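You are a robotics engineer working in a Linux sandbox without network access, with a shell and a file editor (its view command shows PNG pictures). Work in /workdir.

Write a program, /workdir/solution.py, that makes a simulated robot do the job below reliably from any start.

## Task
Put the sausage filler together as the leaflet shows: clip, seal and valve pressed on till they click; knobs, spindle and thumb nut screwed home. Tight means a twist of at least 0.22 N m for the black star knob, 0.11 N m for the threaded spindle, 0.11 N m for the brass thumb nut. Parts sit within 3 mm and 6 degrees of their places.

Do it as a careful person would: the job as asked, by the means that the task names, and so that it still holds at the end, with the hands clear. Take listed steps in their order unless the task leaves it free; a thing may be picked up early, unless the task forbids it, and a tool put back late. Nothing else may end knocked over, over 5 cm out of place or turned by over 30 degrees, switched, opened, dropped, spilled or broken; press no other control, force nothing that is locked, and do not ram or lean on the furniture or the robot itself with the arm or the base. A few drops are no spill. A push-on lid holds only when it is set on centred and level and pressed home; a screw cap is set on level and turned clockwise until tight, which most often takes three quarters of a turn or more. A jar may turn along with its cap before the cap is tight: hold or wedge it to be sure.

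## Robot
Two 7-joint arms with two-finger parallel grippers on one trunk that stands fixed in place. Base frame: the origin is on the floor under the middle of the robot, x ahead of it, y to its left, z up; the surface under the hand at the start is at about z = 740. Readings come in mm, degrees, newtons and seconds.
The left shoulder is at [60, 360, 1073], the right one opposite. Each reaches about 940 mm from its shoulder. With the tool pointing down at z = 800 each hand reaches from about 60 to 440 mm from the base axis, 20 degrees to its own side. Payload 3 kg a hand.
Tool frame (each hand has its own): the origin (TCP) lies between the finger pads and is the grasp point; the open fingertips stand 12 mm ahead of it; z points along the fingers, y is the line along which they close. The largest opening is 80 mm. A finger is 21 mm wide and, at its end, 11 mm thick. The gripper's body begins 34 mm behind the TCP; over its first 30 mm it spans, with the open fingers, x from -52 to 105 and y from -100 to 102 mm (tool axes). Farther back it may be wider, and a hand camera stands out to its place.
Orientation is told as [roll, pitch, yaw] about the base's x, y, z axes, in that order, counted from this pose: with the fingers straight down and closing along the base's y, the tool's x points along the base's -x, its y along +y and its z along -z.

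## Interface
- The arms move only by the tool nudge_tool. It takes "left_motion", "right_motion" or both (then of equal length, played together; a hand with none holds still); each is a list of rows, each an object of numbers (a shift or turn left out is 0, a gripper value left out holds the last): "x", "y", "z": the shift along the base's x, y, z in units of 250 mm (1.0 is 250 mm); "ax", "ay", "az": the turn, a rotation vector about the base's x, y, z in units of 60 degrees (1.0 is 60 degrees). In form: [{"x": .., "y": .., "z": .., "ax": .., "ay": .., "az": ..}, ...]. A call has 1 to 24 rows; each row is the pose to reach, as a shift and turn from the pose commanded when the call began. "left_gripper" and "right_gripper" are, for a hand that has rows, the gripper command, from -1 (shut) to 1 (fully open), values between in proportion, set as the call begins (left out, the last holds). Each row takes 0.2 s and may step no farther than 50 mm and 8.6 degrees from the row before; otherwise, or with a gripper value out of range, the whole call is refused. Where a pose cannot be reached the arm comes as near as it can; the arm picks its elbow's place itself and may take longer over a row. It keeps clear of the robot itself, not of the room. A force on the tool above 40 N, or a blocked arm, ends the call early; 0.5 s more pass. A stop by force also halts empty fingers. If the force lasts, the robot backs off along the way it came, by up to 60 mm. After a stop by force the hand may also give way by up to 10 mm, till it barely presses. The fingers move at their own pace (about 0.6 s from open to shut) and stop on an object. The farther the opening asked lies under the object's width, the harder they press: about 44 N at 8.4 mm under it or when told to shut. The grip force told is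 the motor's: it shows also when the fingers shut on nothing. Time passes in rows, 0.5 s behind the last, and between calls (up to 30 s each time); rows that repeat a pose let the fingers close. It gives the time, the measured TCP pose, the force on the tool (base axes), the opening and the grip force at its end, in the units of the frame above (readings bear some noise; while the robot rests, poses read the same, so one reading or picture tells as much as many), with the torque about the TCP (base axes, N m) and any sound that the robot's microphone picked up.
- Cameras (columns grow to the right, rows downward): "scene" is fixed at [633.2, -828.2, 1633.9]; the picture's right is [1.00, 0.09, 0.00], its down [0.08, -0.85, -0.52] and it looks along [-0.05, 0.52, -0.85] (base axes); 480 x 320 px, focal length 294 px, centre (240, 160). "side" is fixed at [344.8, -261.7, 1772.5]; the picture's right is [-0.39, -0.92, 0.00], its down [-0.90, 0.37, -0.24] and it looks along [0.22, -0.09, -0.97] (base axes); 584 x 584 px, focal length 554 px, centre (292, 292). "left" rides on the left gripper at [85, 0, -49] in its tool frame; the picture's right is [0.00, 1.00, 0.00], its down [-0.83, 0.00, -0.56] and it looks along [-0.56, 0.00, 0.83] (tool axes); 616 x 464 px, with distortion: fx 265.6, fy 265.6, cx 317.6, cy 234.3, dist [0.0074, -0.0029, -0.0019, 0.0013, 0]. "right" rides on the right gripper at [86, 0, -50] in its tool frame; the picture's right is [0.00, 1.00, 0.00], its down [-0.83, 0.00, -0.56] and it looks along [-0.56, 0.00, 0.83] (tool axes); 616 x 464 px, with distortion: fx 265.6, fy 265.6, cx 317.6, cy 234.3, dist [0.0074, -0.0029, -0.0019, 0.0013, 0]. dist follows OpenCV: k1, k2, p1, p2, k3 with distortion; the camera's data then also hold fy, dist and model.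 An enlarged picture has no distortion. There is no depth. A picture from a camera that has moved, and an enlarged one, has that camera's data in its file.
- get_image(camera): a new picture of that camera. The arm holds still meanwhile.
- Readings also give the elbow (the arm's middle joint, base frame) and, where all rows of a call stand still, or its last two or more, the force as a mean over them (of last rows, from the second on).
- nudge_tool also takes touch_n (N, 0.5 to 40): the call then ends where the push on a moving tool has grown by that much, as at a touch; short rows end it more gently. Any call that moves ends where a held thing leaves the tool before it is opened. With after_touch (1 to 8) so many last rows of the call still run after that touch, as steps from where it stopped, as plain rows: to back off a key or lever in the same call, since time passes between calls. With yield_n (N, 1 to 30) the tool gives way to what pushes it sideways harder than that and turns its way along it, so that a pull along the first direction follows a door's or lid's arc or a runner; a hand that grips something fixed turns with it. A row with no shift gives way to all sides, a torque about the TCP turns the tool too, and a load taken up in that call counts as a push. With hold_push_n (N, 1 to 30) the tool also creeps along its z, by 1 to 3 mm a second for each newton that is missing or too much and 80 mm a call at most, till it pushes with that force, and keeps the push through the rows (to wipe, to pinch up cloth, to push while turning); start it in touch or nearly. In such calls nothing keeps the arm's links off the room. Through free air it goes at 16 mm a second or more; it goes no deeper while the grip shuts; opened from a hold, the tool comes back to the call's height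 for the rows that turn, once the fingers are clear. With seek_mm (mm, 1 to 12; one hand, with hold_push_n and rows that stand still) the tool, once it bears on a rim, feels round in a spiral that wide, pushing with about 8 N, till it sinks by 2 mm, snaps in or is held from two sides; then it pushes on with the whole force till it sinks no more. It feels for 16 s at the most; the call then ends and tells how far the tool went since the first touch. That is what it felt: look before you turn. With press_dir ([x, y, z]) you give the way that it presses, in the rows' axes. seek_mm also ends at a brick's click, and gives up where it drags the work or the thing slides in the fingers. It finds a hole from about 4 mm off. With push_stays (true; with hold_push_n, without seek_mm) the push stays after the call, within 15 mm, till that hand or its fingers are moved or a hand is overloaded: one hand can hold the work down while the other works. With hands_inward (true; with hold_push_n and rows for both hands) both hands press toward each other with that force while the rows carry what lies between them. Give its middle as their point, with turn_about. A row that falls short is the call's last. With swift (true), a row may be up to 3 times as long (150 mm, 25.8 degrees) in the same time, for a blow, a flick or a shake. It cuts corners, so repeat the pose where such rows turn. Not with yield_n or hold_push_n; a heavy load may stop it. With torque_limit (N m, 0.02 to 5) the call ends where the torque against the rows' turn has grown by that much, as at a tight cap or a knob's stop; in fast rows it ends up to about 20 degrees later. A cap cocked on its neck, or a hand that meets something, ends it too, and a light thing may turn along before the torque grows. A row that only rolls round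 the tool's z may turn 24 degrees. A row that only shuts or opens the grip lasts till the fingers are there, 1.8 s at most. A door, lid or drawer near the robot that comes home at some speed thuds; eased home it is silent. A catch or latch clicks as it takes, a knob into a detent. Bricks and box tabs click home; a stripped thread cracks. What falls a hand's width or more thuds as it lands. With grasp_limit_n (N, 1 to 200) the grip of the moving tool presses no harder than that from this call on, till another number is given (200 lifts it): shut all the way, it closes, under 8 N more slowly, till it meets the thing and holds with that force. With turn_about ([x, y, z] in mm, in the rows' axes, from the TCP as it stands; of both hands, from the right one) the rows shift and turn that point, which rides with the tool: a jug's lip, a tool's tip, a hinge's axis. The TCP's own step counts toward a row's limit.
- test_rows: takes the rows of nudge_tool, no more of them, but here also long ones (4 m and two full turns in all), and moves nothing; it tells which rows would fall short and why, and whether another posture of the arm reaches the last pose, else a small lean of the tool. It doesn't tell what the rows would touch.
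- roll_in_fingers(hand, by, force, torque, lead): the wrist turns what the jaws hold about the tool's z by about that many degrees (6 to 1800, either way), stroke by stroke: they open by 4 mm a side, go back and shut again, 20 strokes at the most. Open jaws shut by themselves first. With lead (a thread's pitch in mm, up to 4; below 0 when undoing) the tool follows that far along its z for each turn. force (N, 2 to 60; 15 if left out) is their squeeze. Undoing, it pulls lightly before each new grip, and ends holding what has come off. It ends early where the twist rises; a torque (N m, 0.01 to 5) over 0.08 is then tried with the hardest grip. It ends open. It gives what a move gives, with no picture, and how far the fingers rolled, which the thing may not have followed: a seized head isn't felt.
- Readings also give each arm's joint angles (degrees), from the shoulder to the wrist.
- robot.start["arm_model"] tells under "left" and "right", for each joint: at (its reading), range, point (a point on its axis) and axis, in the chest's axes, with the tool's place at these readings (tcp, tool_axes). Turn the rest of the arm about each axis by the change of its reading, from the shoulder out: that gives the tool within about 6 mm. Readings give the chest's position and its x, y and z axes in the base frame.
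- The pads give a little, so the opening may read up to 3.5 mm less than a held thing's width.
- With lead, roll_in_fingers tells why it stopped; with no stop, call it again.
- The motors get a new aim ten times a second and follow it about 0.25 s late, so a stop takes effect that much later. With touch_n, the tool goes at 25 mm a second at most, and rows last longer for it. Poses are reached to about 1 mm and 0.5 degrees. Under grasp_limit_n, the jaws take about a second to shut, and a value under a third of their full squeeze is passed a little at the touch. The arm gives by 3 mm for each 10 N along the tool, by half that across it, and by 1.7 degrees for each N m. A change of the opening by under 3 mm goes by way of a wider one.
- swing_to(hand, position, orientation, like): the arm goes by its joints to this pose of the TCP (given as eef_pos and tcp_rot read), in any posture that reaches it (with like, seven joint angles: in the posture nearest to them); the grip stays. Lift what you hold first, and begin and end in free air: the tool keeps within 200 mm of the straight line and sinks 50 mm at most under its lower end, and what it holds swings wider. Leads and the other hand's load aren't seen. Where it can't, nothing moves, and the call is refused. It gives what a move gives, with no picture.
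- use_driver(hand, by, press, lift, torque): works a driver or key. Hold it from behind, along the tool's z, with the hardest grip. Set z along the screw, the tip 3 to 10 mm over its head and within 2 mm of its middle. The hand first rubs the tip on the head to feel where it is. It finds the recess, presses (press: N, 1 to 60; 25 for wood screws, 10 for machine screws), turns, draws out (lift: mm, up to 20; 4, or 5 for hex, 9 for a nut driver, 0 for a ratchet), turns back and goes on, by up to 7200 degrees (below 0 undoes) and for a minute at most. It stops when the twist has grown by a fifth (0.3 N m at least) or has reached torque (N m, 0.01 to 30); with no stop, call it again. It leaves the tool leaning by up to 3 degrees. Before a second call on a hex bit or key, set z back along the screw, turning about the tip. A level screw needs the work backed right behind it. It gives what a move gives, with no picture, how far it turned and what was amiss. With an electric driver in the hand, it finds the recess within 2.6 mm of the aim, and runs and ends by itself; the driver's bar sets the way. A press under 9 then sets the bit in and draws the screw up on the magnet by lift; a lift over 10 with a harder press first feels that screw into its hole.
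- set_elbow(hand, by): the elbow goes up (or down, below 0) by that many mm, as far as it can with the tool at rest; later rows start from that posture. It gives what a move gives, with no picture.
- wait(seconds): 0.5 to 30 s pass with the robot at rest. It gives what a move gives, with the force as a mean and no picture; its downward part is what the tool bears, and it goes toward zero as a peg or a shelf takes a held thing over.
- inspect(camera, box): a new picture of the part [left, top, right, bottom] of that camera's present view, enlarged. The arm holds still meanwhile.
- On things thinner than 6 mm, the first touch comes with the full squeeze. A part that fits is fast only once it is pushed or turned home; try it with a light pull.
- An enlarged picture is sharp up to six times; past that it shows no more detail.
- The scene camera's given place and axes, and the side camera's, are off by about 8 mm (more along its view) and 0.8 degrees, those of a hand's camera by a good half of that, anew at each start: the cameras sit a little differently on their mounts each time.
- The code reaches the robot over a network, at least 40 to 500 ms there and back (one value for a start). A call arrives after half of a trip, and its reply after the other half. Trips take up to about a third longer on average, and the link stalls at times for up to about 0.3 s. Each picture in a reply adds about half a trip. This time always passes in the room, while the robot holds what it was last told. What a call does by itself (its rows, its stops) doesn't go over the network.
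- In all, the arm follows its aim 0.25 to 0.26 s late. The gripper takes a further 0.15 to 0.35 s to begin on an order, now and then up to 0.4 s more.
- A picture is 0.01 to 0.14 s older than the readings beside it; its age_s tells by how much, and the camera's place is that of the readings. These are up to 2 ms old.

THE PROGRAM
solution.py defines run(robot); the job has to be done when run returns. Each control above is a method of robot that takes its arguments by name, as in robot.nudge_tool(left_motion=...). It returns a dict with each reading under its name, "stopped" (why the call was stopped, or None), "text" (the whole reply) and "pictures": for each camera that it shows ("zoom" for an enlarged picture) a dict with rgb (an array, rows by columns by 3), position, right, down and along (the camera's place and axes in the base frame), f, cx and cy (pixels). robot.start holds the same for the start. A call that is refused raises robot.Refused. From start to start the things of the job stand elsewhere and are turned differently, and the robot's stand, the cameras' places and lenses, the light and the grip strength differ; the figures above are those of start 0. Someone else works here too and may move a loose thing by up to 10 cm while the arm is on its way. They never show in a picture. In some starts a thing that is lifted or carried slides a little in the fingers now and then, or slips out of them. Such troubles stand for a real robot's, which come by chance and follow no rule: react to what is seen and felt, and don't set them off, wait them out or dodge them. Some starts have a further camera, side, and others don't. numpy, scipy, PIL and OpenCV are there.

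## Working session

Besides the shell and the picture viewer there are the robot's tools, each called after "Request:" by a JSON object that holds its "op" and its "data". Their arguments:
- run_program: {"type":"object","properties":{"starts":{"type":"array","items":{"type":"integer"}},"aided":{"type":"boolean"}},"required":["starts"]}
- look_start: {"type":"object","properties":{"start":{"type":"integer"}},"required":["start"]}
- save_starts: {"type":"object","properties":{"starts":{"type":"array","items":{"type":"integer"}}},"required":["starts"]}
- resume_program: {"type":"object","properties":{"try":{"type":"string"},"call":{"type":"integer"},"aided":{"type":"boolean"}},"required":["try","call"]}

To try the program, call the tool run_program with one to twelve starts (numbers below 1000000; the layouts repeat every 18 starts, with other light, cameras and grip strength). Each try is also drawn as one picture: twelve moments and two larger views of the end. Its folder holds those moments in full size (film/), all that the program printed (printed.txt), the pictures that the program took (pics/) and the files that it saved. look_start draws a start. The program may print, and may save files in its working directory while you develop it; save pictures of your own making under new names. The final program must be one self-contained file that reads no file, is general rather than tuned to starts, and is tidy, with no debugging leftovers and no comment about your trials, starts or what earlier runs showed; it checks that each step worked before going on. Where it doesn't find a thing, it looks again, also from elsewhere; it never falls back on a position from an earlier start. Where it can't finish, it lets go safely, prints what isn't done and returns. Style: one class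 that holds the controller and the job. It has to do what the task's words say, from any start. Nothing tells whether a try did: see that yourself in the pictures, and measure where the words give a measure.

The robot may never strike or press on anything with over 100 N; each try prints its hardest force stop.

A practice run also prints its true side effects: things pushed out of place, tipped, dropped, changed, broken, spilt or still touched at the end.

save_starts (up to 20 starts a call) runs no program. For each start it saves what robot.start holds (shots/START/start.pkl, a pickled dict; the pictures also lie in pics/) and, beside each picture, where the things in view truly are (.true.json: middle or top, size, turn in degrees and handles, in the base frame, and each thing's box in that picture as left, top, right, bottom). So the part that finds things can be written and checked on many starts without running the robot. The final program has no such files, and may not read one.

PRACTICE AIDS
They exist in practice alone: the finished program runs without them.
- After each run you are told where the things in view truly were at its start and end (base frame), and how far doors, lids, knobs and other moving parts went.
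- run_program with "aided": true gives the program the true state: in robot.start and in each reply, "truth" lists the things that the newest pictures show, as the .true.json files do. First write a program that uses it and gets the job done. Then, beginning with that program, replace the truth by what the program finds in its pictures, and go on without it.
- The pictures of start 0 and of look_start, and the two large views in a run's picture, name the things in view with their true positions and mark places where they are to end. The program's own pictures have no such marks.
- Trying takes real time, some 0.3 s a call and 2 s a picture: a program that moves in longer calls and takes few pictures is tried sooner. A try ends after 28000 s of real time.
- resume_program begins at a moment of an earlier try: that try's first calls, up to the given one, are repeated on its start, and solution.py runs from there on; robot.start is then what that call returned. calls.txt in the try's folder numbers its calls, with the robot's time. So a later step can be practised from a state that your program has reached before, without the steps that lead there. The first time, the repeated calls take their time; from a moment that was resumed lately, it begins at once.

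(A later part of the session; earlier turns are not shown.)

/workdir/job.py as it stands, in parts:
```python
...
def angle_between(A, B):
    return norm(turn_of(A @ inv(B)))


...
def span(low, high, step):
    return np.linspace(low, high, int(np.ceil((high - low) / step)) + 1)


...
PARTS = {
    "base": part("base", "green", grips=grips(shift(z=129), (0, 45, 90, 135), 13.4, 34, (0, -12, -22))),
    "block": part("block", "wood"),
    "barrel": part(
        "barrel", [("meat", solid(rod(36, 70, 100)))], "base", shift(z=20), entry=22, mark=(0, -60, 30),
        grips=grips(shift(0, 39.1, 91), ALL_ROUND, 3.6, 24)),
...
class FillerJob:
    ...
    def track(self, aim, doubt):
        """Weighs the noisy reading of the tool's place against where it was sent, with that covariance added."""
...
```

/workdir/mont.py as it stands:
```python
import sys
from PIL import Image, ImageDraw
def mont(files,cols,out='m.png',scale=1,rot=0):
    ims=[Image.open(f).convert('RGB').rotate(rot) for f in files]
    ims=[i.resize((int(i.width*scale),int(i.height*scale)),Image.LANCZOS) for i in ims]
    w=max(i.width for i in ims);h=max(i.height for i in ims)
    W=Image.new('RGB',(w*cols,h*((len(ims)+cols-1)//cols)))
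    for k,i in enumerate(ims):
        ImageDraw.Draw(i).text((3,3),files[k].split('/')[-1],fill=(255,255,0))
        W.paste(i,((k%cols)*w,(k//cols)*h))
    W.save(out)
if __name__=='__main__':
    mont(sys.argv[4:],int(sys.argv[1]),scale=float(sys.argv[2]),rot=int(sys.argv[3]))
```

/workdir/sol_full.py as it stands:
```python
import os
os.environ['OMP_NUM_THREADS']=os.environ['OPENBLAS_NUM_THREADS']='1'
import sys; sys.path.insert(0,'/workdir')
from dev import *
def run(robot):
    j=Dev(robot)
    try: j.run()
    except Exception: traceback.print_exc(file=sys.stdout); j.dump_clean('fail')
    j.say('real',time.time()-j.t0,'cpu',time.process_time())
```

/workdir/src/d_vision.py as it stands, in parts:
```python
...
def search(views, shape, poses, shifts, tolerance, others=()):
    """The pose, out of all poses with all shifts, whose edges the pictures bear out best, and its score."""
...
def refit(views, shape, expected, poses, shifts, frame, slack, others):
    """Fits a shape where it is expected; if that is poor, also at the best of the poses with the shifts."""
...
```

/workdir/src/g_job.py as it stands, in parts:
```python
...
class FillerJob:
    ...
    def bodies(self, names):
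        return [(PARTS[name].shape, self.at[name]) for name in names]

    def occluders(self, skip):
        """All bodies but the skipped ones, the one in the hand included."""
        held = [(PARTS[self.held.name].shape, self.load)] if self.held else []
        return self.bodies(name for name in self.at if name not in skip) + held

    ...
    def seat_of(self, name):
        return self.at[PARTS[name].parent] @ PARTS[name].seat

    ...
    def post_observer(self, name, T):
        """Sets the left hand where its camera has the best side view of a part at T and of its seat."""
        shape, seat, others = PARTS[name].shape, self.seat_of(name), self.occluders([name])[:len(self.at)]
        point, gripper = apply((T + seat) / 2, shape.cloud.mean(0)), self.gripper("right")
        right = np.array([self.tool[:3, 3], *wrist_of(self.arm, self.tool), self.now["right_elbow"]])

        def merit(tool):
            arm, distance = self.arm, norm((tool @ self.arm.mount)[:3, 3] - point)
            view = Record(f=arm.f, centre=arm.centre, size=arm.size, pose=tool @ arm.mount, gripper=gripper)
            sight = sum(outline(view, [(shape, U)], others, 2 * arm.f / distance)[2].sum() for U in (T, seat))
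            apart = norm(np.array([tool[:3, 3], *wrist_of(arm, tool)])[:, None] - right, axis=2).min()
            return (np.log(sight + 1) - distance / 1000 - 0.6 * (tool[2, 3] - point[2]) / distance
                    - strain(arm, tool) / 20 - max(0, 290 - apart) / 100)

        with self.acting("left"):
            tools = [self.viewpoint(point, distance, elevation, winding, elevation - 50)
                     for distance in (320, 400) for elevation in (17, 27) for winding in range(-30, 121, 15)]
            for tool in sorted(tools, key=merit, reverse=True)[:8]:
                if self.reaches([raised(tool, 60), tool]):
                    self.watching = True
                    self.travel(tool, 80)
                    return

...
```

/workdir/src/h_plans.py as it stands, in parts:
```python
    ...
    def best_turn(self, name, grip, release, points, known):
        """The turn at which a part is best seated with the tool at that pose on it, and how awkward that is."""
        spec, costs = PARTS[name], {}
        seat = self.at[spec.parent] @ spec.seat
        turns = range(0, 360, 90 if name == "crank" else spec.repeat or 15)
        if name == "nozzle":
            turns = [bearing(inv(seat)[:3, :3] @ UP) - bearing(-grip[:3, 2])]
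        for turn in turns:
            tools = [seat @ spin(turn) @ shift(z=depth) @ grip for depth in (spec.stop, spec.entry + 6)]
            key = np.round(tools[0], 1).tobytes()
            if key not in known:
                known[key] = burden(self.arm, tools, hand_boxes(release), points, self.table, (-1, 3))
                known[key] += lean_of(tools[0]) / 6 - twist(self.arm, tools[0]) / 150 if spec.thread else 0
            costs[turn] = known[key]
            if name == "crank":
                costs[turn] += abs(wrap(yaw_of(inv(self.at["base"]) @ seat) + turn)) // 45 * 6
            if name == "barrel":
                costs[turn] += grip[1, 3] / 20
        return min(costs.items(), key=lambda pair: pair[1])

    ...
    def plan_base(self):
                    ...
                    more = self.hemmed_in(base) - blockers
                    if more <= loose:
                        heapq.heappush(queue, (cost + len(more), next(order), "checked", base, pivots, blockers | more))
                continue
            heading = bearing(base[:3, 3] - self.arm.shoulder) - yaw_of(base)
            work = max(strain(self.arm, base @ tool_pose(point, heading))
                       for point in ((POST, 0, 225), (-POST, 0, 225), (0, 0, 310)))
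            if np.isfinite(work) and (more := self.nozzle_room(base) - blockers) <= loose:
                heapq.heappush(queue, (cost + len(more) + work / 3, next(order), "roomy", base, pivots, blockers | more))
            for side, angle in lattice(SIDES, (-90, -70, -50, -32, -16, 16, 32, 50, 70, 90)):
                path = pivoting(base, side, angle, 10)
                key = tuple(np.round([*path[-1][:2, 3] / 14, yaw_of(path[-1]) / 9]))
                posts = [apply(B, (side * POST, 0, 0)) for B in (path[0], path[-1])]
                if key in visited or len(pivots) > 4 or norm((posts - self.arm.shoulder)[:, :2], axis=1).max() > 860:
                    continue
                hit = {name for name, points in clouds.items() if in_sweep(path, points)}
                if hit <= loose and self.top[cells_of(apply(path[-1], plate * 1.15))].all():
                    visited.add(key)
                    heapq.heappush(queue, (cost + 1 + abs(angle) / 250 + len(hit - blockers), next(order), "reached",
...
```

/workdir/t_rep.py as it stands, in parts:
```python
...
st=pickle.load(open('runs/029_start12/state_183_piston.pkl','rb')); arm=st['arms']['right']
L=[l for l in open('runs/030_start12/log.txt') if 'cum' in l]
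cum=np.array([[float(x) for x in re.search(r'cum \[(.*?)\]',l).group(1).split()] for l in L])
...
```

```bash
        """Measures how the part sits in the fingers.  One view alone tells only a large slide."""
        spec, tool, load = PARTS[self.held.name], self.tool, self.load
        turns = span(-18, 18, 6) if self.held.name == "barrel" else [0]
        poses = [tool @ pitch(a) @ inv(tool) @ load @ spin(b) for a in span(-36, 36, 4.5) for b in turns]
        shifts = lattice(span(-12, 12, 1.5), [0], span(-6, 15, 1.5)) @ tool[:3, :3].T
        slack = (3, 0.8, 3, 0.7, 4, 2.5) if len(views) > 1 else (1.5, 0.5, 0.15, 0.5, 1.5, 1)
        found = refit(views, spec.shape, load, poses, shifts, tool, slack, self.bodies(self.at))
        if found.quality > 0.4:
            self.held.grip = inv(found.pose) @ tool

    def gauge(self):
        """Measures the part in the hand against the filler, from the hand itself and from the side."""
        name, parent = self.held.name, PARTS[self.held.name].parent
        own = [self.look_at(name, self.load), self.look(self.seat_of(name)[:3, 3], 220)]
        self.check_filler(own)
        side = self.observe(name, self.load)
        if parent != "base":
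            family = self.family(parent)
            found = fit(own + side, self.bodies(family), self.at[parent], (0.6, 0.6, 0, 0, 0, 1.2), (2, 1.2, 1),
                        self.occluders(family))
            self.displace(parent, found.motion)
        self.check_load(own[:1] + side[:1])

    def inspect_seat(self, name):
        """Measures a part that is in or above its seat, and gives how far along its way in it is from home."""
        spec = PARTS[name]
        own = [self.look_at(name, self.at[name]), self.look(self.cloud(name).mean(0), 240)]
        self.check_filler(own, name)
        views, others = own[:1] + self.observe(name, self.at[name])[:1], self.occluders([name])
        seat, expected = self.seat_of(name), self.at[name]
        swing = spec.repeat / 2 if spec.thread else 12 if spec.mark else 0
        start = seat @ spin(yaw_of(inv(seat) @ expected))
        poses = [start @ shift(z=z) @ spin(a) for a in span(-swing, swing, 6) for z in range(0, spec.entry + 6, 6)]
        slack = (0.7, 0.7, 2.5, 0.3, 6 if name == "crank" else 0.5, 2.5 if spec.repeat else 0)
        found = refit(views, spec.shape, expected, poses, np.outer(span(-3, 3, 1.5), seat[:3, 2]), expected, slack, others)
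        if found.quality < 0.4:
            self.lost.add(name)
            raise RuntimeError(f"the {name} is not to be seen in its place")
        seen = inv(seat) @ found.pose
        self.at[name] = seat @ shift(*seen[:2, 3], seen[2, 3] * (seen[2, 3] > 1.5)) @ spin(yaw_of(seen))
        return seen[2, 3]
EOF
python - <<'EOF'
def sub(path, old, new, count=1):
    s=open(path).read(); assert old in s, (path, old[:60]); open(path,'w').write(s.replace(old,new,count))
H,I='/workdir/src/h_plans.py','/workdir/src/i_handling.py'
sub(H,'''        """A grip and a free place for a loose part, where the right hand can take it by one of the wanted grips."""
        start, points, arm = self.at[name], self.points([name]), self.arm
''','''        """Grips and free places for a loose part, where the right hand can take it by one of the wanted grips."""
        start, points = self.at[name], self.points([name])
''')
sub(H,'''                self.arm = self.arms["right"]
                again = min(self.pick_cost(name, T, grip, later) for grip in wanted[:12])
                self.arm = arm
''','''                with self.acting("right"):
                    again = min(self.pick_cost(name, T, grip, later) for grip in wanted[:12])
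''')
sub(H,'''        for cost, grip, T in sorted(options, key=lambda entry: entry[0])[:8]:
            if np.isfinite(cost) and self.reaches([start @ grip.pose, raised(start @ grip.pose, 60), T @ grip.pose]):
                return grip, T
        return None
''','''        return [(grip, T) for cost, grip, T in sorted(options, key=lambda entry: entry[0])[:8] if np.isfinite(cost)]
''')
s=open(I).read()
def between(a,b,new):
    global s
    i=s.index(a); j=s.index(b,i); s=s[:i]+new+s[j:]
s=s.replace('self.check_load(self.look_at_load())','self.check_load([self.look_at(name, self.load)])')
between('        for other, hand in itertools.product([name] * (name in self.loose())','        raise RuntimeError(f"there is no way to take the {name}")','''        for other, hand in itertools.product([name] * (name in self.loose()) + neighbours, ("right", "left")):
            cleared = [name] + (neighbours[:neighbours.index(other) + 1] if other != name else [])
            usual = [grip for grip in PARTS[other].grips if grip.seats and not grip.handicap]
            with self.acting(hand):
                if other != name and (self.picks(name, self.points([name]))
                                      or not self.picks(name, self.points(cleared))):
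                    continue
                plans = self.plan_aside(other, wanted if wanted and other == name else usual)
            for grip, T in plans:
                self.use(hand)
                grasp = self.at[other] @ grip.pose
                if self.reaches([grasp, raised(grasp, 60), T @ grip.pose]):
                    if not self.arm.calibrated:
                        self.calibrate(other)
                    self.pick(other, grip)
                    self.set_down(T)
                    self.use("right")
                    return
''')
between('        drift = self.check_filler([self.look(apply(path[0]','        self.take_hold("base"','''        self.check_filler([self.look(apply(path[0], (0, 0, 70)), 260)])
        path = pivoting(self.at["base"], side, wrap(yaw_of(path[-1]) - yaw_of(path[0])), 5.5)
''')
between('    def seat_of(self, name):','    def press_seal(self):','''    def aim(self, turn, depth, offset=(0, 0)):
        """The tool's pose that has the part in the hand that far out of its seat."""
        return self.seat_of(self.held.name) @ shift(*offset, depth) @ spin(turn) @ self.held.grip

    def line_up(self, depth):
        """Holds the part that far before its seat, as measured there, and gives the turn at which it goes in."""
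        name, turn = self.held.name, None
        for _ in range(4):
            last, (turn, cost) = turn, self.best_turn(name, self.held.grip, self.held.release - 5, self.points(), {})
            if np.isinf(cost):
                self.held.seats = False
                raise RuntimeError(f"the {name} has slid too far in the fingers")
            target = self.aim(turn, depth)
            if last is not None and gap(self.tool, target) < 4 and angle_between(self.tool, target) < 4:
                break
            if gap(self.tool, target) > 30 or angle_between(self.tool, target) > 30:
                self.dismiss_observer()
                self.travel(raised(target, 25))
            self.settle(target)
            self.gauge()
        return turn

    def push_home(self, turn):
        """Pushes the part in the hand gently into its seat, easing side loads, and tells whether it got there."""
        spec, way, free = PARTS[self.held.name], -self.seat_of(self.held.name)[:3, 2], self.force

        def short():
            return (self.aim(turn, spec.stop) - self.tool)[:3, 3] @ way

        def push(force):
            self.move(shift(*way * (short() + 3 + force / 2)) @ self.tool, step=0.6 + force / 40, touch_n=force)

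        self.clicked = False
        for force in (3, 4, 6, 9):
            push(force)
            if self.clicked or short() < spec.play or (force > 3 and short() + spec.stop > spec.entry - 1.5):
                break
            side = self.force - free
            side -= way * (side @ way)
            if norm(side) > 2:
                self.move(shift(*side / 6) @ self.tool)
        for force in (spec.press, 1.5 * spec.press) if spec.press and short() < 7 else ():
            if not self.clicked:
                push(force)
        if self.clicked or short() < spec.play:
            self.clicked &= not spec.stop
            return True
        self.move(shift(*-way * (spec.entry + 4 - spec.stop - short())) @ self.tool, step=3)
        return False

    def insert(self, name):
        """Brings the part in the hand into its seat, feeling round where it was measured; gives its pose there."""
        spec = PARTS[name]
        for radius, count in ((0, 1), (0, 1), (1.1, 6), (2.2, 8)):
            turn = self.line_up(spec.entry + (7 if not self.watching else 4))
            for angle in np.arange(count) * 360 / count:
                self.settle(self.aim(turn, spec.entry + 4, apply(spin(angle), (radius, 0, 0))[:2]))
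                if self.push_home(turn):
                    return self.seat_of(name) @ spin(turn)
        self.held.seats = False
        raise RuntimeError(f"the {name} does not go in")

''')
between('    def inspect_seat(self, name):','    def mount(self, name):','')
between('            aslant = spec.thread and lean_of(self.tool) > 3','            if aslant:','''            aslant = spec.thread and (lean_of(self.tool) > 3 or norm((self.load - self.tool)[:2, 3]) > 1.5)
''')
between('        if self.inspect_seat(name) > 3:','        if spec.mark is not None:','''        if spec.clicks and self.clicked:
            self.at[name] = self.seat_of(name) @ spin(yaw_of(inv(self.seat_of(name)) @ self.at[name]))
        elif self.inspect_seat(name) > (1.2 if name == "nozzle" else 2.5):
            raise RuntimeError(f"the {name} does not sit in its place")
        self.dismiss_observer()
''')
s=s.replace('''            reply = self.call("roll_in_fingers", hand=self.arm.hand, by=240, torque=spec.torque)
''','''            reply = self.call("roll_in_fingers", hand=self.arm.hand, by=240, torque=spec.torque)
            self.track(self.tool, 9 * np.eye(3))
''')
s=s.replace('''        spec, grip, centre = PARTS[name].thread, PARTS[name].grips[0], self.tool[:2, 3]
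''','''        spec, grip, centre = PARTS[name].thread, PARTS[name].grips[0], self.at[name][:2, 3]
''')
s=s.replace('''            if gap(upright, self.tool) > 1.2 or''','''            if gap(upright, self.tool) > 0.8 or''')
between('        if self.lost and self.held:','    def attempt(','''        self.dismiss_observer()
        if self.lost and self.held:
            self.put_away()
        for name in sorted(self.lost):
            if not self.in_seat(name):
                self.holder.pop(name, None)
                self.search_table(name, self.at[name][:3, 3])
            self.lost.discard(name)

''')
s=s.replace('''    def recover(self):''','''    def in_seat(self, name):
        """Looks whether a part that was last near its seat is in it."""
        spec, last = PARTS[name], self.at[name]
        if name not in STEPS[:len(self.done) + 1] or gap(last, self.seat_of(name)) > 70:
            return False
        self.at[name] = self.seat_of(name) @ shift(z=spec.stop) @ spin(yaw_of(inv(self.seat_of(name)) @ last))
        self.travel(self.viewpoint(self.cloud(name).mean(0), 220, 62, -45), 80)
        try:
            self.inspect_seat(name)
        except RuntimeError:
            self.at[name] = last
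            return False
        finally:
            self.dismiss_observer()
        self.holder[name] = spec.parent
        return True

    def recover(self):''')
s=s.replace('''            self.put_away()
        self.park()
''','''            self.put_away()
        self.dismiss_observer()
        self.park()
''')
open(I,'w').write(s)
EOF
cat > dev.py <<'EOF'
import pickle,time,os,re,traceback
import job
from job import *
from data import KEY,OFF,draw
np.set_printoptions(precision=1,suppress=True,linewidth=200)
STD=('time','left_','right_','chest','left joints','right joints')
def short(t):
    t=' | '.join(l for l in t.split('\n') if not l.startswith(STD))
    t=re.sub(r'\(\w+ hand\): the force on the tool changed by as much as was asked[^|]*','TOUCH',t)
    return re.sub(r'; the commanded pose[^|]*','',t)
class Dev(FillerJob):
    def __init__(s,robot,state=None):
        s.n=0; s.k=0; s.truth=[]; s.t0=time.time()
        if state:
            s.__dict__.update(pickle.load(open(state,'rb'))); s.robot=robot
        else: FillerJob.__init__(s,robot)
    def say(s,*a): print(f'[{s.n} {s.now["time"]:.0f}s]',*a,flush=True,file=open('log.txt','a'))
    def dump(s,tag):
        d={k:v for k,v in s.__dict__.items() if k not in('robot','view')}; d['now']={k:v for k,v in s.now.items() if k!='pictures'}
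        pickle.dump(d,open(f'state_{s.n}_{tag.replace(" ","")}.pkl','wb'))
    def call(s,control,**a):
        s.n+=1
        r=FillerJob.call(s,control,**a)
        if control=='inspect':
            s.truth=r.get('truth') or []
            s.__dict__.setdefault('alltruth',{}).update({(t['name'],round(t['centre'][1]/40) if 'star' in t['name'] else 0):t for t in s.truth})
        elif short(r['text']) and not (control=='test_rows' and 'fall short' not in r['text']):
            s.say('   ',control.replace('nudge_tool',''),s.reading[:3,3],'w',s.width,'F',s.force,{k:v for k,v in a.items() if 'motion' not in k and k!='press_dir'},short(r['text'])[:230])
        return r
    def track(s,aim,doubt):
        print(s.n,s.arm.hand,*np.round(np.r_[(s.reading-aim)[:3,3],gap(aim,s.tool),angle_between(aim,s.tool),np.trace(doubt),np.trace(s.arm.doubt)],2),int(bool(s.now['stopped'])),file=open('track.txt','a'))
        FillerJob.track(s,aim,doubt)
    def look(s,*a):
        s.view=FillerJob.look(s,*a); s.view.n=s.n
        print(s.n,s.arm.hand,*np.round(s.view.pose[:3].ravel(),5),file=open('views.txt','a')); return s.view
    def error(s,name,T,truth=None):
        k=name.split()[0]; c=apply(T,-np.array(OFF[k]))
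        ts=[t for t in (s.truth if truth is None else truth) if KEY.get(t['name'])==k]
        if not ts: return ''
        t=min(ts,key=lambda t:norm(c-t['centre'])); rep=PARTS[name].repeat
        yaw=bearing(-T[:3,2]) if k=='nozzle' else yaw_of(T)
        rep=360 if k=='nozzle' else rep
        return f"err {c-t['centre']} yaw {(yaw-t['yaw']+rep/2)%rep-rep/2 if rep else 0:.1f} tilt {tilt_of(T):.1f}/{t['tilt']}"
    def note(s,tag,name,T,views,bodies=None,more=''):
        s.k+=1; s.say(f'  #{s.k}',tag,name,T[:3,3],f'q{LAST[0]:.2f}',s.error(name,T),more)
        others=s.bodies(s.at) if s.held and s.held.name==name else s.occluders([name] if bodies is None else s.family('base'))
        im=np.hstack([cv2.resize(draw(v,bodies or [(PARTS[name].shape,T)],others),(616,464)) for v in views])
        cv2.imwrite(f'o{s.k:03d}_{tag}_{name.replace(" ","")}.jpg',im[...,::-1])
    def measure(s,name):
        try: FillerJob.measure(s,name)
        finally: s.note('measure',name,s.at[name],[s.view])
    def check_load(s,views,*a):
        g=s.held.grip; r=FillerJob.check_load(s,views,*a); d=inv(s.held.grip)@g
        s.note('load'+str(len(views)),s.held.name,s.load,views,more=f'slid {d[:3,3]} {turn_of(d)}'); return r
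    def check_filler(s,views,*a):
        b=s.at['base']
        try: FillerJob.check_filler(s,views,*a)
        finally: s.note('filler','base',s.at['base'],views[-1:],s.bodies(s.family('base')),f"moved {(s.at['base']-b)[:2,3]} {yaw_of(s.at['base']@inv(b)):.1f}")
    def observe(s,name,T):
        v=FillerJob.observe(s,name,T)
        if v: s.note('side','base',s.at['base'],v[1:],s.bodies(s.family('base')),f"cam {v[0].pose[:3,3]} {(v[0].pose-s.arms['left'].tool@s.arms['left'].mount)[:3,3]}")
        else: s.say('  NO SIDE VIEW',s.watching,LAST[0])
        return v
    def inspect_seat(s,name):
        r=None
        try: r=FillerJob.inspect_seat(s,name); return r
        finally: s.note('review',name,s.at[name],REFIT[0],more=f'off {r and round(r,1)}')
    def push_home(s,turn):
        r=FillerJob.push_home(s,turn); s.say('  push',r,'clicked'*s.clicked,(inv(s.seat_of(s.held.name))@s.load)[:3,3]); return r
    def true_knob(s,g):
        r=FillerJob.true_knob(s,g); s.say('knob?',g[:2,3],r is not None,LAST[:2]); return r
    def calibrate(s,name):
        FillerJob.calibrate(s,name); s.say('calibrated',s.arm.mount[:3,3],'table',round(s.table,1),LAST[0],s.error(name,s.at[name]))
    def survey(s):
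        FillerJob.survey(s)
        for n in s.at: s.say('   ',n,s.at[n][:3,3],s.error(n,s.at[n],list(s.alltruth.values())))
        s.dump('survey')
    def mount(s,name,*a):
        s.dump(name); s.say('=====',name,f'real {time.time()-s.t0:.0f}s'); return FillerJob.mount(s,name,*a)
    def pick(s,name,grip):
        T=s.at[name]@grip.pose; s.say('pick',name,s.arm.hand,f'w{grip.width} twist {twist(s.arm,T):.0f} lean {lean_of(T):.0f}'); return FillerJob.pick(s,name,grip)
    def set_down(s,T): s.say('set down',T[:3,3]); return FillerJob.set_down(s,T)
    def pivot_base(s,side,path): s.say('pivot',side,path[-1][:2,3],round(yaw_of(path[-1]))); return FillerJob.pivot_base(s,side,path)
    def search_table(s,name,*a): s.say('SEARCH',name); return FillerJob.search_table(s,name,*a)
    def attempt(s,step,*a):
        def logged(*a):
            try: return step(*a)
            except RuntimeError as e:
                s.say('!!!!! TROUBLE',e); s.dump('trouble'); raise
        return FillerJob.attempt(s,logged,*a)
    def recover(s):
        try: FillerJob.recover(s)
        except RuntimeError as e: s.say('!!!!! IN RECOVERY',e); raise
LAST=[0,0]; REFIT=[None]
_fit,_refit=job.fit,job.refit
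def fit(*a,**k):
    r=_fit(*a,**k); LAST[:]=[round(float(r.quality),2),LAST[0]]; return r
def refit(views,*a):
    REFIT[0]=views; r=_refit(views,*a); LAST[0]=r.quality; return r
job.fit,job.refit=fit,refit
EOF
sh build.sh && python -c "import dev" && python -m pyflakes job.py 2>&1 | head; awk 'length>120{print FILENAME":"FNR}' src/*.py
```

```text
python3.13: No module named pyflakes
src/g_job.py:490
src/h_plans.py:150
```

```bash
cd /workdir && python - <<'EOF'
def sub(path, old, new, count=1):
    s=open(path).read(); assert old in s, (path, old[:60]); open(path,'w').write(s.replace(old,new,count))
G,H='src/g_job.py','src/h_plans.py'
sub(G,'''        shape, seat, others = PARTS[name].shape, self.seat_of(name), self.occluders([name])[:len(self.at)]
''','''        shape, seat, others = PARTS[name].shape, self.seat_of(name), self.bodies(n for n in self.at if n != name)
''')
sub(G,'''        found = refit(views, spec.shape, expected, poses, np.outer(span(-3, 3, 1.5), seat[:3, 2]), expected, slack, others)
''','''        shifts = np.outer(span(-3, 3, 1.5), seat[:3, 2])
        found = refit(views, spec.shape, expected, poses, shifts, expected, slack, others)
''')
sub(H,'''            costs[turn] = known[key]
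''','''            costs[turn] = known[key] + (angle_between(tools[0], self.tool) / 200 if self.held else 0)
''')
sub(H,'''                heapq.heappush(queue, (cost + len(more) + work / 3, next(order), "roomy", base, pivots, blockers | more))
''','''                heapq.heappush(queue, (cost + len(more) + work / 3, next(order), "roomy",
                                       base, pivots, blockers | more))
''')
EOF
sh build.sh; cmp solution.py sol_full.py
```

```text
(no output)
```

Request:
{"op": "run_program", "data": {"starts": [0,12,5], "aided": true}}

```text
start 0: the program ran to its end; ended at 1442 s after 771 calls; force stops 1, the hardest at 40 N; side effects: none; picture: runs/031_start0/film.png
truly, at the start (base frame, mm): green filler base middle [733.0, -249.0, 819.0], turned 123.0 degrees; filled steel barrel middle [674.0, 2.0, 790.0], turned 55.0 degrees; white nozzle middle [459.0, -122.0, 754.0], turned 86.0 degrees; white piston middle [543.0, -32.0, 760.0], turned 107.0 degrees; green bridge bar middle [566.0, -485.0, 747.0], turned -94.0 degrees; crank middle [565.0, -129.0, 762.0], turned 148.0 degrees; red nozzle clip middle [651.0, -690.0, 764.0], turned 53.0 degrees; orange seal ring middle [527.0, -238.0, 744.0], turned -3.0 degrees; blue air valve middle [699.0, -477.0, 781.0], turned -73.0 degrees; black star knob middle [479.0, -369.0, 753.0], turned 171.0 degrees; black star knob middle [476.0, -437.0, 753.0], turned 156.0 degrees; threaded spindle middle [749.0, -461.0, 803.0], turned -73.0 degrees; brass thumb nut middle [636.0, -548.0, 751.0], turned -14.0 degrees; three-armed crown middle [503.0, 185.0, 749.0], turned -90.0 degrees; spindle block middle [728.0, -468.0, 757.0], turned -73.0 degrees; black crown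 knob middle [598.0, 215.0, 753.0], turned -90.0 degrees
truly, at the end (base frame, mm): green filler base middle [688.0, -342.0, 819.0], turned -166.0 degrees; filled steel barrel middle [683.0, -325.0, 810.0], turned -167.0 degrees; white nozzle middle [664.0, -245.0, 781.0], turned -1.0 degrees; white piston middle [687.0, -337.0, 850.0], turned 133.0 degrees; green bridge bar middle [688.0, -337.0, 881.0], turned -166.0 degrees; crank middle [658.0, -346.0, 988.0], turned -163.0 degrees; red nozzle clip middle [671.0, -273.0, 792.0], turned -167.0 degrees; orange seal ring middle [687.0, -337.0, 841.0], turned 10.0 degrees; blue air valve middle [671.0, -320.0, 852.0], turned 28.0 degrees; black star knob middle [760.0, -318.0, 901.0], turned -71.0 degrees; black star knob middle [614.0, -354.0, 901.0], turned -134.0 degrees; threaded spindle middle [688.0, -337.0, 929.0], turned 17.0 degrees; brass thumb nut middle [688.0, -337.0, 989.0], turned 92.0 degrees; blue dripping dish middle [90.0, -773.0, 754.0], turned -180.0 degrees
Trying again, since the hand met something.
The filler is put together.

start 12: the program ran to its end; ended at 1762 s after 833 calls; force stops 0; side effects: none; picture: runs/031_start12/film.png
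truly, at the start (base frame, mm): green filler base middle [595.0, -169.0, 819.0], turned -98.0 degrees; filled steel barrel middle [490.0, 100.0, 790.0], turned -31.0 degrees; white nozzle middle [350.0, -89.0, 754.0], turned 85.0 degrees; white piston middle [334.0, 91.0, 760.0], turned -109.0 degrees; green bridge bar middle [399.0, -251.0, 747.0], turned -80.0 degrees; crank middle [408.0, -530.0, 762.0], turned -130.0 degrees; red nozzle clip middle [294.0, -275.0, 764.0], turned -32.0 degrees; orange seal ring middle [458.0, -86.0, 744.0], turned 165.0 degrees; blue air valve middle [457.0, -403.0, 781.0], turned -102.0 degrees; black star knob middle [276.0, -38.0, 753.0], turned -174.0 degrees; black star knob middle [626.0, -401.0, 753.0], turned -43.0 degrees; threaded spindle middle [508.0, -414.0, 803.0], turned -102.0 degrees; brass thumb nut middle [473.0, -200.0, 751.0], turned 58.0 degrees; spindle block middle [486.0, -409.0, 757.0], turned -102.0 degrees; black crown knob middle [448.0, 315.0, 753.0], turned -90.0 degrees; sausage filler leaflet middle [801.0, -222.0, 873.0], turned -86.0 degrees
truly, at the end (base frame, mm): green filler base middle [595.0, -169.0, 819.0], turned -99.0 degrees; filled steel barrel middle [577.0, -166.0, 810.0], turned -98.0 degrees; white nozzle middle [495.0, -155.0, 781.0], turned -83.0 degrees; white piston middle [590.0, -167.0, 850.0], turned -160.0 degrees; green bridge bar middle [589.0, -168.0, 881.0], turned -98.0 degrees; crank middle [581.0, -198.0, 988.0], turned -106.0 degrees; red nozzle clip middle [524.0, -159.0, 792.0], turned 83.0 degrees; orange seal ring middle [590.0, -167.0, 841.0], turned -138.0 degrees; blue air valve middle [568.0, -175.0, 852.0], turned 154.0 degrees; black star knob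 middle [601.0, -94.0, 901.0], turned -63.0 degrees; black star knob middle [578.0, -243.0, 901.0], turned 50.0 degrees; threaded spindle middle [589.0, -168.0, 929.0], turned -16.0 degrees; brass thumb nut middle [589.0, -168.0, 989.0], turned 111.0 degrees; steel skewer middle [328.0, 405.0, 823.0], turned -90.0 degrees
Trying again, since the seal has slid too far in the fingers.
The filler is put together.

start 5: the program ran to its end; ended at 1394 s after 820 calls; force stops 0; side effects: none; picture: runs/031_start5/film.png
truly, at the start (base frame, mm): green filler base middle [725.0, -126.0, 819.0], turned 84.0 degrees; filled steel barrel middle [766.0, 104.0, 790.0], turned 92.0 degrees; white nozzle middle [435.0, -149.0, 754.0], turned 88.0 degrees; white piston middle [580.0, 132.0, 760.0], turned -86.0 degrees; green bridge bar middle [714.0, -533.0, 747.0], turned -81.0 degrees; crank middle [596.0, -294.0, 762.0], turned 89.0 degrees; red nozzle clip middle [687.0, -317.0, 764.0], turned 5.0 degrees; orange seal ring middle [558.0, -15.0, 744.0], turned 16.0 degrees; blue air valve middle [747.0, -316.0, 781.0], turned -77.0 degrees; black star knob middle [520.0, -178.0, 753.0], turned -6.0 degrees; black star knob middle [475.0, -605.0, 753.0], turned -19.0 degrees; threaded spindle middle [798.0, -304.0, 803.0], turned -77.0 degrees; brass thumb nut middle [500.0, -406.0, 751.0], turned -6.0 degrees; three-armed crown middle [503.0, 285.0, 749.0], turned -90.0 degrees; spindle block middle [776.0, -309.0, 757.0], turned -77.0 degrees; black crown knob middle [598.0, 315.0, 753.0], turned -90.0 degrees
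truly, at the end (base frame, mm): green filler base middle [678.0, -112.0, 819.0], turned 53.0 degrees; filled steel barrel middle [691.0, -122.0, 810.0], turned 52.0 degrees; white nozzle middle [756.0, -173.0, 781.0], turned 111.0 degrees; white piston middle [680.0, -115.0, 850.0], turned -6.0 degrees; green bridge bar middle [682.0, -114.0, 881.0], turned -127.0 degrees; crank middle [703.0, -91.0, 988.0], turned 46.0 degrees; red nozzle clip middle [733.0, -155.0, 792.0], turned 51.0 degrees; orange seal ring middle [680.0, -115.0, 841.0], turned 40.0 degrees; blue air valve middle [703.0, -117.0, 852.0], turned -52.0 degrees; black star knob middle [727.0, -55.0, 901.0], turned 140.0 degrees; black star knob middle [637.0, -175.0, 901.0], turned 95.0 degrees; threaded spindle middle [682.0, -114.0, 929.0], turned 136.0 degrees; brass thumb nut middle [682.0, -114.0, 989.0], turned -115.0 degrees; blue dripping dish middle [90.0, -673.0, 754.0], turned -180.0 degrees; rotisserie middle [-60.0, -838.0, 807.0], turned -180.0 degrees; steel skewer middle [478.0, 495.0, 823.0], turned -90.0 degrees
Trying again, since the arm falls short.
Trying again, since the seal has slid too far in the fingers.
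The filler is put together.
```

```bash
cd /workdir && cp -r src src_v3 && cat > rep.py <<'EOF'
"""rep.py RUNPREFIX: compact report: per part, pushes and review"""
import sys,glob,re
for d in sorted(sum([glob.glob(f'/workdir/runs/{a}*') for a in sys.argv[1:]],[])):
    out=[];cur=None
    try: L=open(d+'/log.txt').read().split('\n')
    except OSError: continue
    for l in L:
        if '=====' in l:
            n=l.split('===== ')[1].split(' real')[0]
            if n!=cur: out.append('| '+n[:4]+n[4:].strip('abcdefghijklmnopqrstuvwxyz').strip()); cur=n
        elif '  push ' in l: out.append('+' if 'True' in l else 'x')
        elif ' review ' in l: out.append('r'+l.split('off ')[-1]+'/'+re.search(r' q(\S+)',l)[1][1:])
        elif 'TROUBLE' in l or 'IN RECOVERY' in l: out.append('!!'+l.split(']')[0][1:].split()[0]+':'+l.split('!!!!! ')[1].replace('TROUBLE ','')+'!!')
        elif 'pivot' in l: out.append('pv')
        elif 'set down' in l: out.append('sd')
        elif 'SEARCH' in l: out.append('S'+l.split('SEARCH ')[1])
        elif 'NO SIDE' in l: out.append('NOSIDE')
        elif re.search(r'pick .* left',l): out.append('LEFT')
        elif ' load' in l and 'slid' in l:
            v=[float(x) for x in re.findall(r'-?\d+\.?\d*',l.split('slid')[1])]
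            if max(map(abs,v[:3]))>2.5 or max(map(abs,v[3:]))>4: out.append(f'~{max(map(abs,v[:3])):.0f}/{max(map(abs,v[3:])):.0f}')
    print(d.split('/')[-1],' '.join(out),L[-2][-60:] if 'cpu' in L[-2] else 'RUNNING')
EOF
python rep.py 031; grep -h -B8 TROUBLE runs/031_start0/log.txt runs/031_start5/log.txt runs/031_start12/log.txt | cut -c1-230
```

```text
031_start0 | barr pv + r0.0/.77 | nozz !!121:the hand met something!! NOSIDE + r0.1/.68 | clip + | pist + r0.3/.85 | seal + | valv + | brid NOSIDE + r-0.0/.69 | knob1 x + r-0.5/.84 | knob2 + r0.3/.94 | spin x + r-0.7/.86 | cran + r0.1/.52 | nut + r-2.7/.91 [771 1442s] real 1246.072444677353 cpu 76.475944976
031_start12 | barr + r-0.3/.84 | nozz + r0.5/.92 | clip + | pist + r0.2/.81 | seal !!253:the seal has slid too far in the fingers!! sd + | valv + | brid ~4/0 + r0.7/.75 | knob1 x ~0/5 + r7.7/.87 r1.0/.99 | knob2 + r0.4/.95 | spin + r11.9/.88 r2.0/.87 | cran + r-0.5/.46 | nut sd ~6/4 + r-1.3/.91 [833 1762s] real 1447.4220781326294 cpu 76.011181729
031_start5 | barr pv !!98:the arm falls short!! + r-0.9/.75 | nozz ~3/0 + r-0.7/.71 | clip sd + | pist NOSIDE + r0.1/.91 | seal !!314:the seal has slid too far in the fingers!! sd + | valv + | brid + r-0.2/.66 | knob1 ~0/4 + r0.7/.89 | knob2 + r-0.5/.86 | spin + r-1.0/.87 | cran + r-0.2/.56 | nut + r-1.6/.91 [820 1394s] real 1237.3806200027466 cpu 81.301157351
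[97 190s]   #9 filler base [ 688.6 -337.6  740. ] q0.87 err [ 0.9 -0.9 -0. ] yaw 0.2 tilt 0.0/0 moved [0.2 0.9] -0.2
[99 190s]   #10 side base [ 688.6 -337.6  740. ] q0.59 err [ 0.9 -0.9 -0. ] yaw 0.2 tilt 0.0/0 cam [508.5   7.4 941.8] [-3.7  2.4  2.4]
[99 190s]   #11 review barrel [ 688.2 -337.7  760. ] q0.77 err [ 1.2 -0.  -0. ] yaw 1.6 tilt 0.0/0 off 0.0
[105 210s]   #12 measure barrel [ 685.9 -337.5  760. ] q0.90 err [-0.9  0.2  0. ] yaw 0.5 tilt 0.0/0 
[105 210s] ===== nozzle real 152s
[106 210s] pick nozzle right w19.3 twist 22 lean 27
[111 220s]   #13 measure nozzle [460.9 -93.5 756.7] q0.92 err [-0.1  0.3 -0.7] yaw 0.0 tilt 96.8/97 
[121 231s]      [ 460.4 -127.7  755.9] w 41.4 F [-0.4  0.1 -0.8] {} stops so far: 1, the hardest at 40 N | stopped in row 1 (right hand): the force on the tool passed its limit at 40 N (the readings are from after the stop)
[121 231s] !!!!! TROUBLE the hand met something
--
[62 121s]   #2 measure base [ 683.  -114.4  740. ] q0.86 err [ 0.6  1.9 -0. ] yaw 0.6 tilt 0.0/0 
[65 127s]   #3 measure barrel [754.2 103.4 740. ] q0.98 err [ 1.2 -0.1  0. ] yaw 0.3 tilt 0.0/0 
[66 127s] pick barrel right w3.6 twist 59 lean 0
[70 132s]   #4 measure barrel [753.  104.4 740. ] q0.94 err [-0.  1.  0.] yaw 0.8 tilt 0.0/0 
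[80 143s]   #5 load1 barrel [751.5 101.1 770.2] q0.83 err [-0.4 -1.3 -0.8] yaw 1.3 tilt 0.8/0 slid [ 1.   0.6 -0.1] [-0.4  0.2 -1.3]
[89 155s]   #6 filler base [ 682.7 -115.1  740. ] q0.81 err [ 0.3  1.3 -0. ] yaw 0.6 tilt 0.0/0 moved [-0.3 -0.7] -0.0
[94 165s]   #7 side base [ 682.7 -115.1  740. ] q0.61 err [ 0.3  1.3 -0. ] yaw 0.6 tilt 0.0/0 cam [631.8 262.8 942.5] [-0.6  1.6  2.8]
[94 165s]   #8 load2 barrel [ 682.8 -114.1  789.2] q0.76 err [0.1 0.9 0.2] yaw 0.3 tilt 0.0/0 slid [-0.4 -0.2 -0.2] [ 0.1 -0.4  0.6]
[98 171s] !!!!! TROUBLE the arm falls short
--
[281 464s]   #41 measure piston [ 682.  -116.1  830. ] q0.94 err [-0.  -0.1 -0. ] yaw -0.1 tilt 0.0/0 
[281 464s] ===== seal real 350s
[282 464s] pick seal right w72.6 twist -110 lean 0
[287 474s]   #42 measure seal [557.9 -14.8 740. ] q0.88 err [-0.1  0.2  0.5] yaw 0.0 tilt 0.0/0 
[300 488s]   #43 load1 seal [557.7 -14.9 772.1] q0.88 err [ 0.6  0.2 -0.4] yaw 0.0 tilt 1.4/0 slid [ 0.4  0.1 -0.2] [ 0.1 -1.1 -0. ]
[309 496s]   #44 filler base [ 682.8 -114.9  740. ] q0.77 err [ 0.4  1.5 -0. ] yaw 0.5 tilt 0.0/0 moved [0.9 0.4] 0.2
[314 505s]   #45 side base [ 682.8 -114.9  740. ] q0.57 err [ 0.4  1.5 -0. ] yaw 0.5 tilt 0.0/0 cam [535.8 240.5 975. ] [0.5 2.1 1.9]
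[314 505s]   #46 load2 seal [ 681.9 -116.5  867.9] q0.81 err [-0.1  0.5 -0.6] yaw 0.0 tilt 0.5/1 slid [ 0.3 -0.1 -1.1] [-0.3  0.7  0. ]
[314 505s] !!!!! TROUBLE the seal has slid too far in the fingers
--
[224 465s]   #33 measure piston [ 590.3 -167.8  830. ] q0.95 err [ 0.3 -0.8 -0. ] yaw -1.2 tilt 0.0/0 
[224 465s] ===== seal real 322s
[225 465s] pick seal right w72.6 twist 25 lean 0
[229 474s]   #34 measure seal [459.  -86.5 740. ] q0.91 err [ 1.  -0.5  0.5] yaw 0.0 tilt 0.0/0 
[239 489s]   #35 load1 seal [459.1 -86.2 772.2] q0.74 err [ 0.1 -0.3 -1.3] yaw 0.0 tilt 0.8/0 slid [ 0.1 -0.1 -0. ] [-0.1 -1.   0. ]
[248 502s]   #36 filler base [ 589.8 -168.6  740. ] q0.85 err [ 0.3 -0.4 -0. ] yaw -0.2 tilt 0.0/0 moved [0.6 0. ] 0.1
[253 513s]   #37 side base [ 589.8 -168.6  740. ] q0.70 err [ 0.3 -0.4 -0. ] yaw -0.2 tilt 0.0/0 cam [396.8 156.  977.8] [-3.8 -6.2  5.3]
[253 513s]   #38 load2 seal [ 590.4 -168.4  868. ] q0.79 err [ 0.4 -1.4  0.5] yaw 0.0 tilt 0.2/1 slid [ 0.6 -0.2 -0.9] [-0.1  0.1 -0.7]
[253 513s] !!!!! TROUBLE the seal has slid too far in the fingers
```

```bash
cd /workdir && sed -n '111,123p' runs/031_start0/calls.txt | tr '\n' ';'; echo; awk '$1>=110&&$1<=123' runs/031_start0/track.txt; echo; awk '$1>=86&&$1<=101' runs/031_start5/track.txt; grep -h -B3 "NO SIDE" runs/031_*/log.txt | cut -c1-250; grep -h "calibrated" runs/031_*/log.txt; python - <<'EOF'
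import numpy as np,glob
rows=[l.split() for f in glob.glob('/workdir/runs/031_*/track.txt') for l in open(f)]
a=np.array([[float(x) for x in r[2:]] for r in rows]); prev=np.r_[0,a[:-1,7]]
for name,m in (('small',(a[:,3]<5)&(a[:,4]<5)&(a[:,7]==0)&(prev==0)),('after stop',(a[:,3]<15)&(a[:,7]==0)&(prev==1)),('mid',(a[:,3]>5)&(a[:,3]<100)&(a[:,4]<5)&(a[:,7]==0)&(prev==0)),('big',(a[:,3]>100)&(a[:,7]==0)),('roll',(a[:,3]<10)&(a[:,4]>30)&(a[:,7]==0))):
    x=a[m,:3]; print(name,len(x),'mad sd',np.round(1.48*np.median(abs(x),0),2),'mean',np.round(np.median(x,0),2),'>2.5:',(np.linalg.norm(x,axis=1)>2.8).sum())
EOF
```

```text
111 219.9 s inspect;112 222.1 s nudge_tool;113 223.0 s nudge_tool;114 223.9 s nudge_tool;115 224.8 s nudge_tool;116 225.7 s nudge_tool;117 227.6 s nudge_tool;118 228.4 s nudge_tool;119 229.3 s nudge_tool;120 230.2 s nudge_tool;121 231.3 s nudge_tool;122 234.0 s nudge_tool;123 234.3 s test_rows;
110 right 0.12 1.94 0.57 131.25 0.4 1.35 0.53 0
112 right -0.24 0.77 -0.73 33.47 0.55 0.14 0.69 0
113 right 0.96 -2.03 0.47 0.47 0.22 0.06 0.47 0
114 right 0.56 -0.23 -0.13 0.75 0.23 0.06 0.35 0
115 right -0.84 0.47 -0.73 0.17 0.3 0.06 0.3 0
116 right -0.74 0.37 -0.83 0.3 0.3 0.06 0.27 0
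117 right -1.14 -1.13 0.37 21.81 0.2 0.09 0.25 0
118 right 0.26 -1.23 1.87 0.4 0.22 0.06 0.26 0
119 right 0.56 -1.33 0.37 0.52 0.2 0.06 0.25 0
120 right -2.04 -1.03 1.67 0.33 0.32 0.06 0.24 0
121 right 1.96 0.87 -0.13 2.79 0.32 7.83 1.06 1
122 right 1.18 -0.17 -0.69 50.0 0.0 0.25 0.71 0

87 right -0.78 0.32 0.26 0.0 0.31 0.06 0.46 0
91 left 2.81 1.05 0.19 669.63 116.24 35.49 1.05 0
92 left -3.79 0.25 0.43 188.35 0.26 2.72 1.05 0
95 right -1.29 -0.89 0.42 3.46 0.3 0.06 0.35 0
96 right -1.29 -0.89 0.52 0.45 0.23 0.06 0.3 0
97 right -0.59 -0.19 -0.48 0.41 0.23 0.06 0.27 0
98 right 1.01 -2.69 1.12 0.18 0.46 0.06 0.25 0
99 right -0.09 3.06 -1.48 50.0 0.0 0.25 1.06 0
100 left -0.44 0.46 -0.9 188.2 0.0 2.72 0.84 0
101 left 0.84 -1.82 0.9 666.37 115.99 35.16 0.83 0
[153 264s]     test_rows [ 250.8  700.  1132.1] w 80.0 F [-0.1 -0.1  0.2] {} left hand would fall short: row 1, 2 (row 1: the arm would meet the other arm; short by 386.0 mm and 18.0 degrees; no clear posture reaches the last pose from here; it does 
[154 264s]     test_rows [ 250.8  700.  1132.1] w 80.0 F [-0.1 -0.1  0.2] {} left hand would fall short: row 1, 2 (row 1: the arm would meet the other arm; short by 445.0 mm and 12.0 degrees; no clear posture reaches the last pose from here)
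[155 264s]     test_rows [ 250.8  700.  1132.1] w 80.0 F [-0.1 -0.1  0.2] {} left hand would fall short: row 1, 2 (row 1: the arm would meet the other arm; short by 434.0 mm and 12.0 degrees; no clear posture reaches the last pose from here)
[155 264s]   NO SIDE VIEW False 0.75
--
[367 631s]   #48 filler base [ 687.9 -337.4  740. ] q0.76 err [ 0.3 -0.7  0. ] yaw 0.3 tilt 0.0/0 moved [-0. -0.] 0.1
[369 639s]      [ 628.8  -61.3 1130.5] w 80.0 F [-0.5  0.2  1.2] {'left_gripper': 1.0} stops so far: 1, the hardest at 40 N
[370 642s]      [ 631.6  -60.2 1019. ] w 80.0 F [-0.1  0.8  0.4] {} stops so far: 1, the hardest at 40 N
[372 642s]   NO SIDE VIEW True 0.32
--
[242 406s]   #34 measure piston [579.9 131.7 740. ] q0.89 err [-0.1 -0.3  0. ] yaw -0.8 tilt 0.0/0 
[254 418s]   #35 load1 piston [579.5 131.2 772.1] q0.86 err [0.1 0.3 0.1] yaw -0.5 tilt 1.8/0 slid [-0.8  0.1 -0.1] [-0.1  1.8  0.1]
[262 427s]   #36 filler base [ 681.8 -115.6  740. ] q0.66 err [-0.5  0.7 -0. ] yaw 0.5 tilt 0.0/0 moved [ 0.4 -0.1] -0.3
[267 436s]   NO SIDE VIEW True 0.38
[31 66s] calibrated [ 88.8  -0.2 -50.7] table 740.0 0.89 err [ 0.4  0.8 -0. ] yaw 0.3 tilt 0.0/0
[31 72s] calibrated [ 94.3  -3.9 -54.5] table 740.0 0.9 err [-0.3 -0.4  0. ] yaw -0.1 tilt 0.0/0
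[31 57s] calibrated [ 73.9  -0.2 -40.1] table 740.0 0.89 err [-0.3 -0.4 -0. ] yaw -0.1 tilt 0.0/0
small 611 mad sd [0.74 0.83 0.7 ] mean [-0.04 -0.06  0.02] >2.5: 8
after stop 33 mad sd [1.05 0.89 0.58] mean [ 0.   -0.17 -0.03] >2.5: 6
mid 343 mad sd [0.92 0.9  1.01] mean [-0.09  0.11 -0.19] >2.5: 19
big 328 mad sd [1.09 1.33 1.06] mean [0.   0.   0.03] >2.5: 58
roll 200 mad sd [1.42 1.   0.73] mean [-0.08 -0.    0.05] >2.5: 22
```

```bash
cd /workdir && python - <<'EOF'
import numpy as np,glob
for f in sorted(glob.glob('/workdir/runs/031_*/track.txt')):
    rows=[l.split() for l in open(f)]
    a=np.array([[float(x) for x in r[2:]] for r in rows]); prev=np.r_[0,a[:-1,7]]
    m=(a[:,3]<5)&(a[:,4]<5)&(a[:,7]==0)&(prev==0); x=a[m,:3]
    print(f[-22:],len(x),x.std(0).round(2),np.percentile(np.linalg.norm(x,axis=1),[50,90,99]).round(2),'angle',np.median(a[m&(a[:,3]<.6),4]))
EOF
python mont.py 1 0.8 0 runs/031_start12/*review_crank.jpg $(ls runs/031_start12/*review_spindle.jpg | tail -1) runs/031_start0/*review_nut.jpg
```

```text
s/031_start0/track.txt 188 [0.83 0.83 0.75] [1.18 1.96 2.9 ] angle 0.28500000000000003
/031_start12/track.txt 218 [0.75 0.8  0.75] [1.17 1.88 2.67] angle 0.31
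s/031_start5/track.txt 205 [0.83 0.89 0.74] [1.23 2.1  3.08] angle 0.3
```

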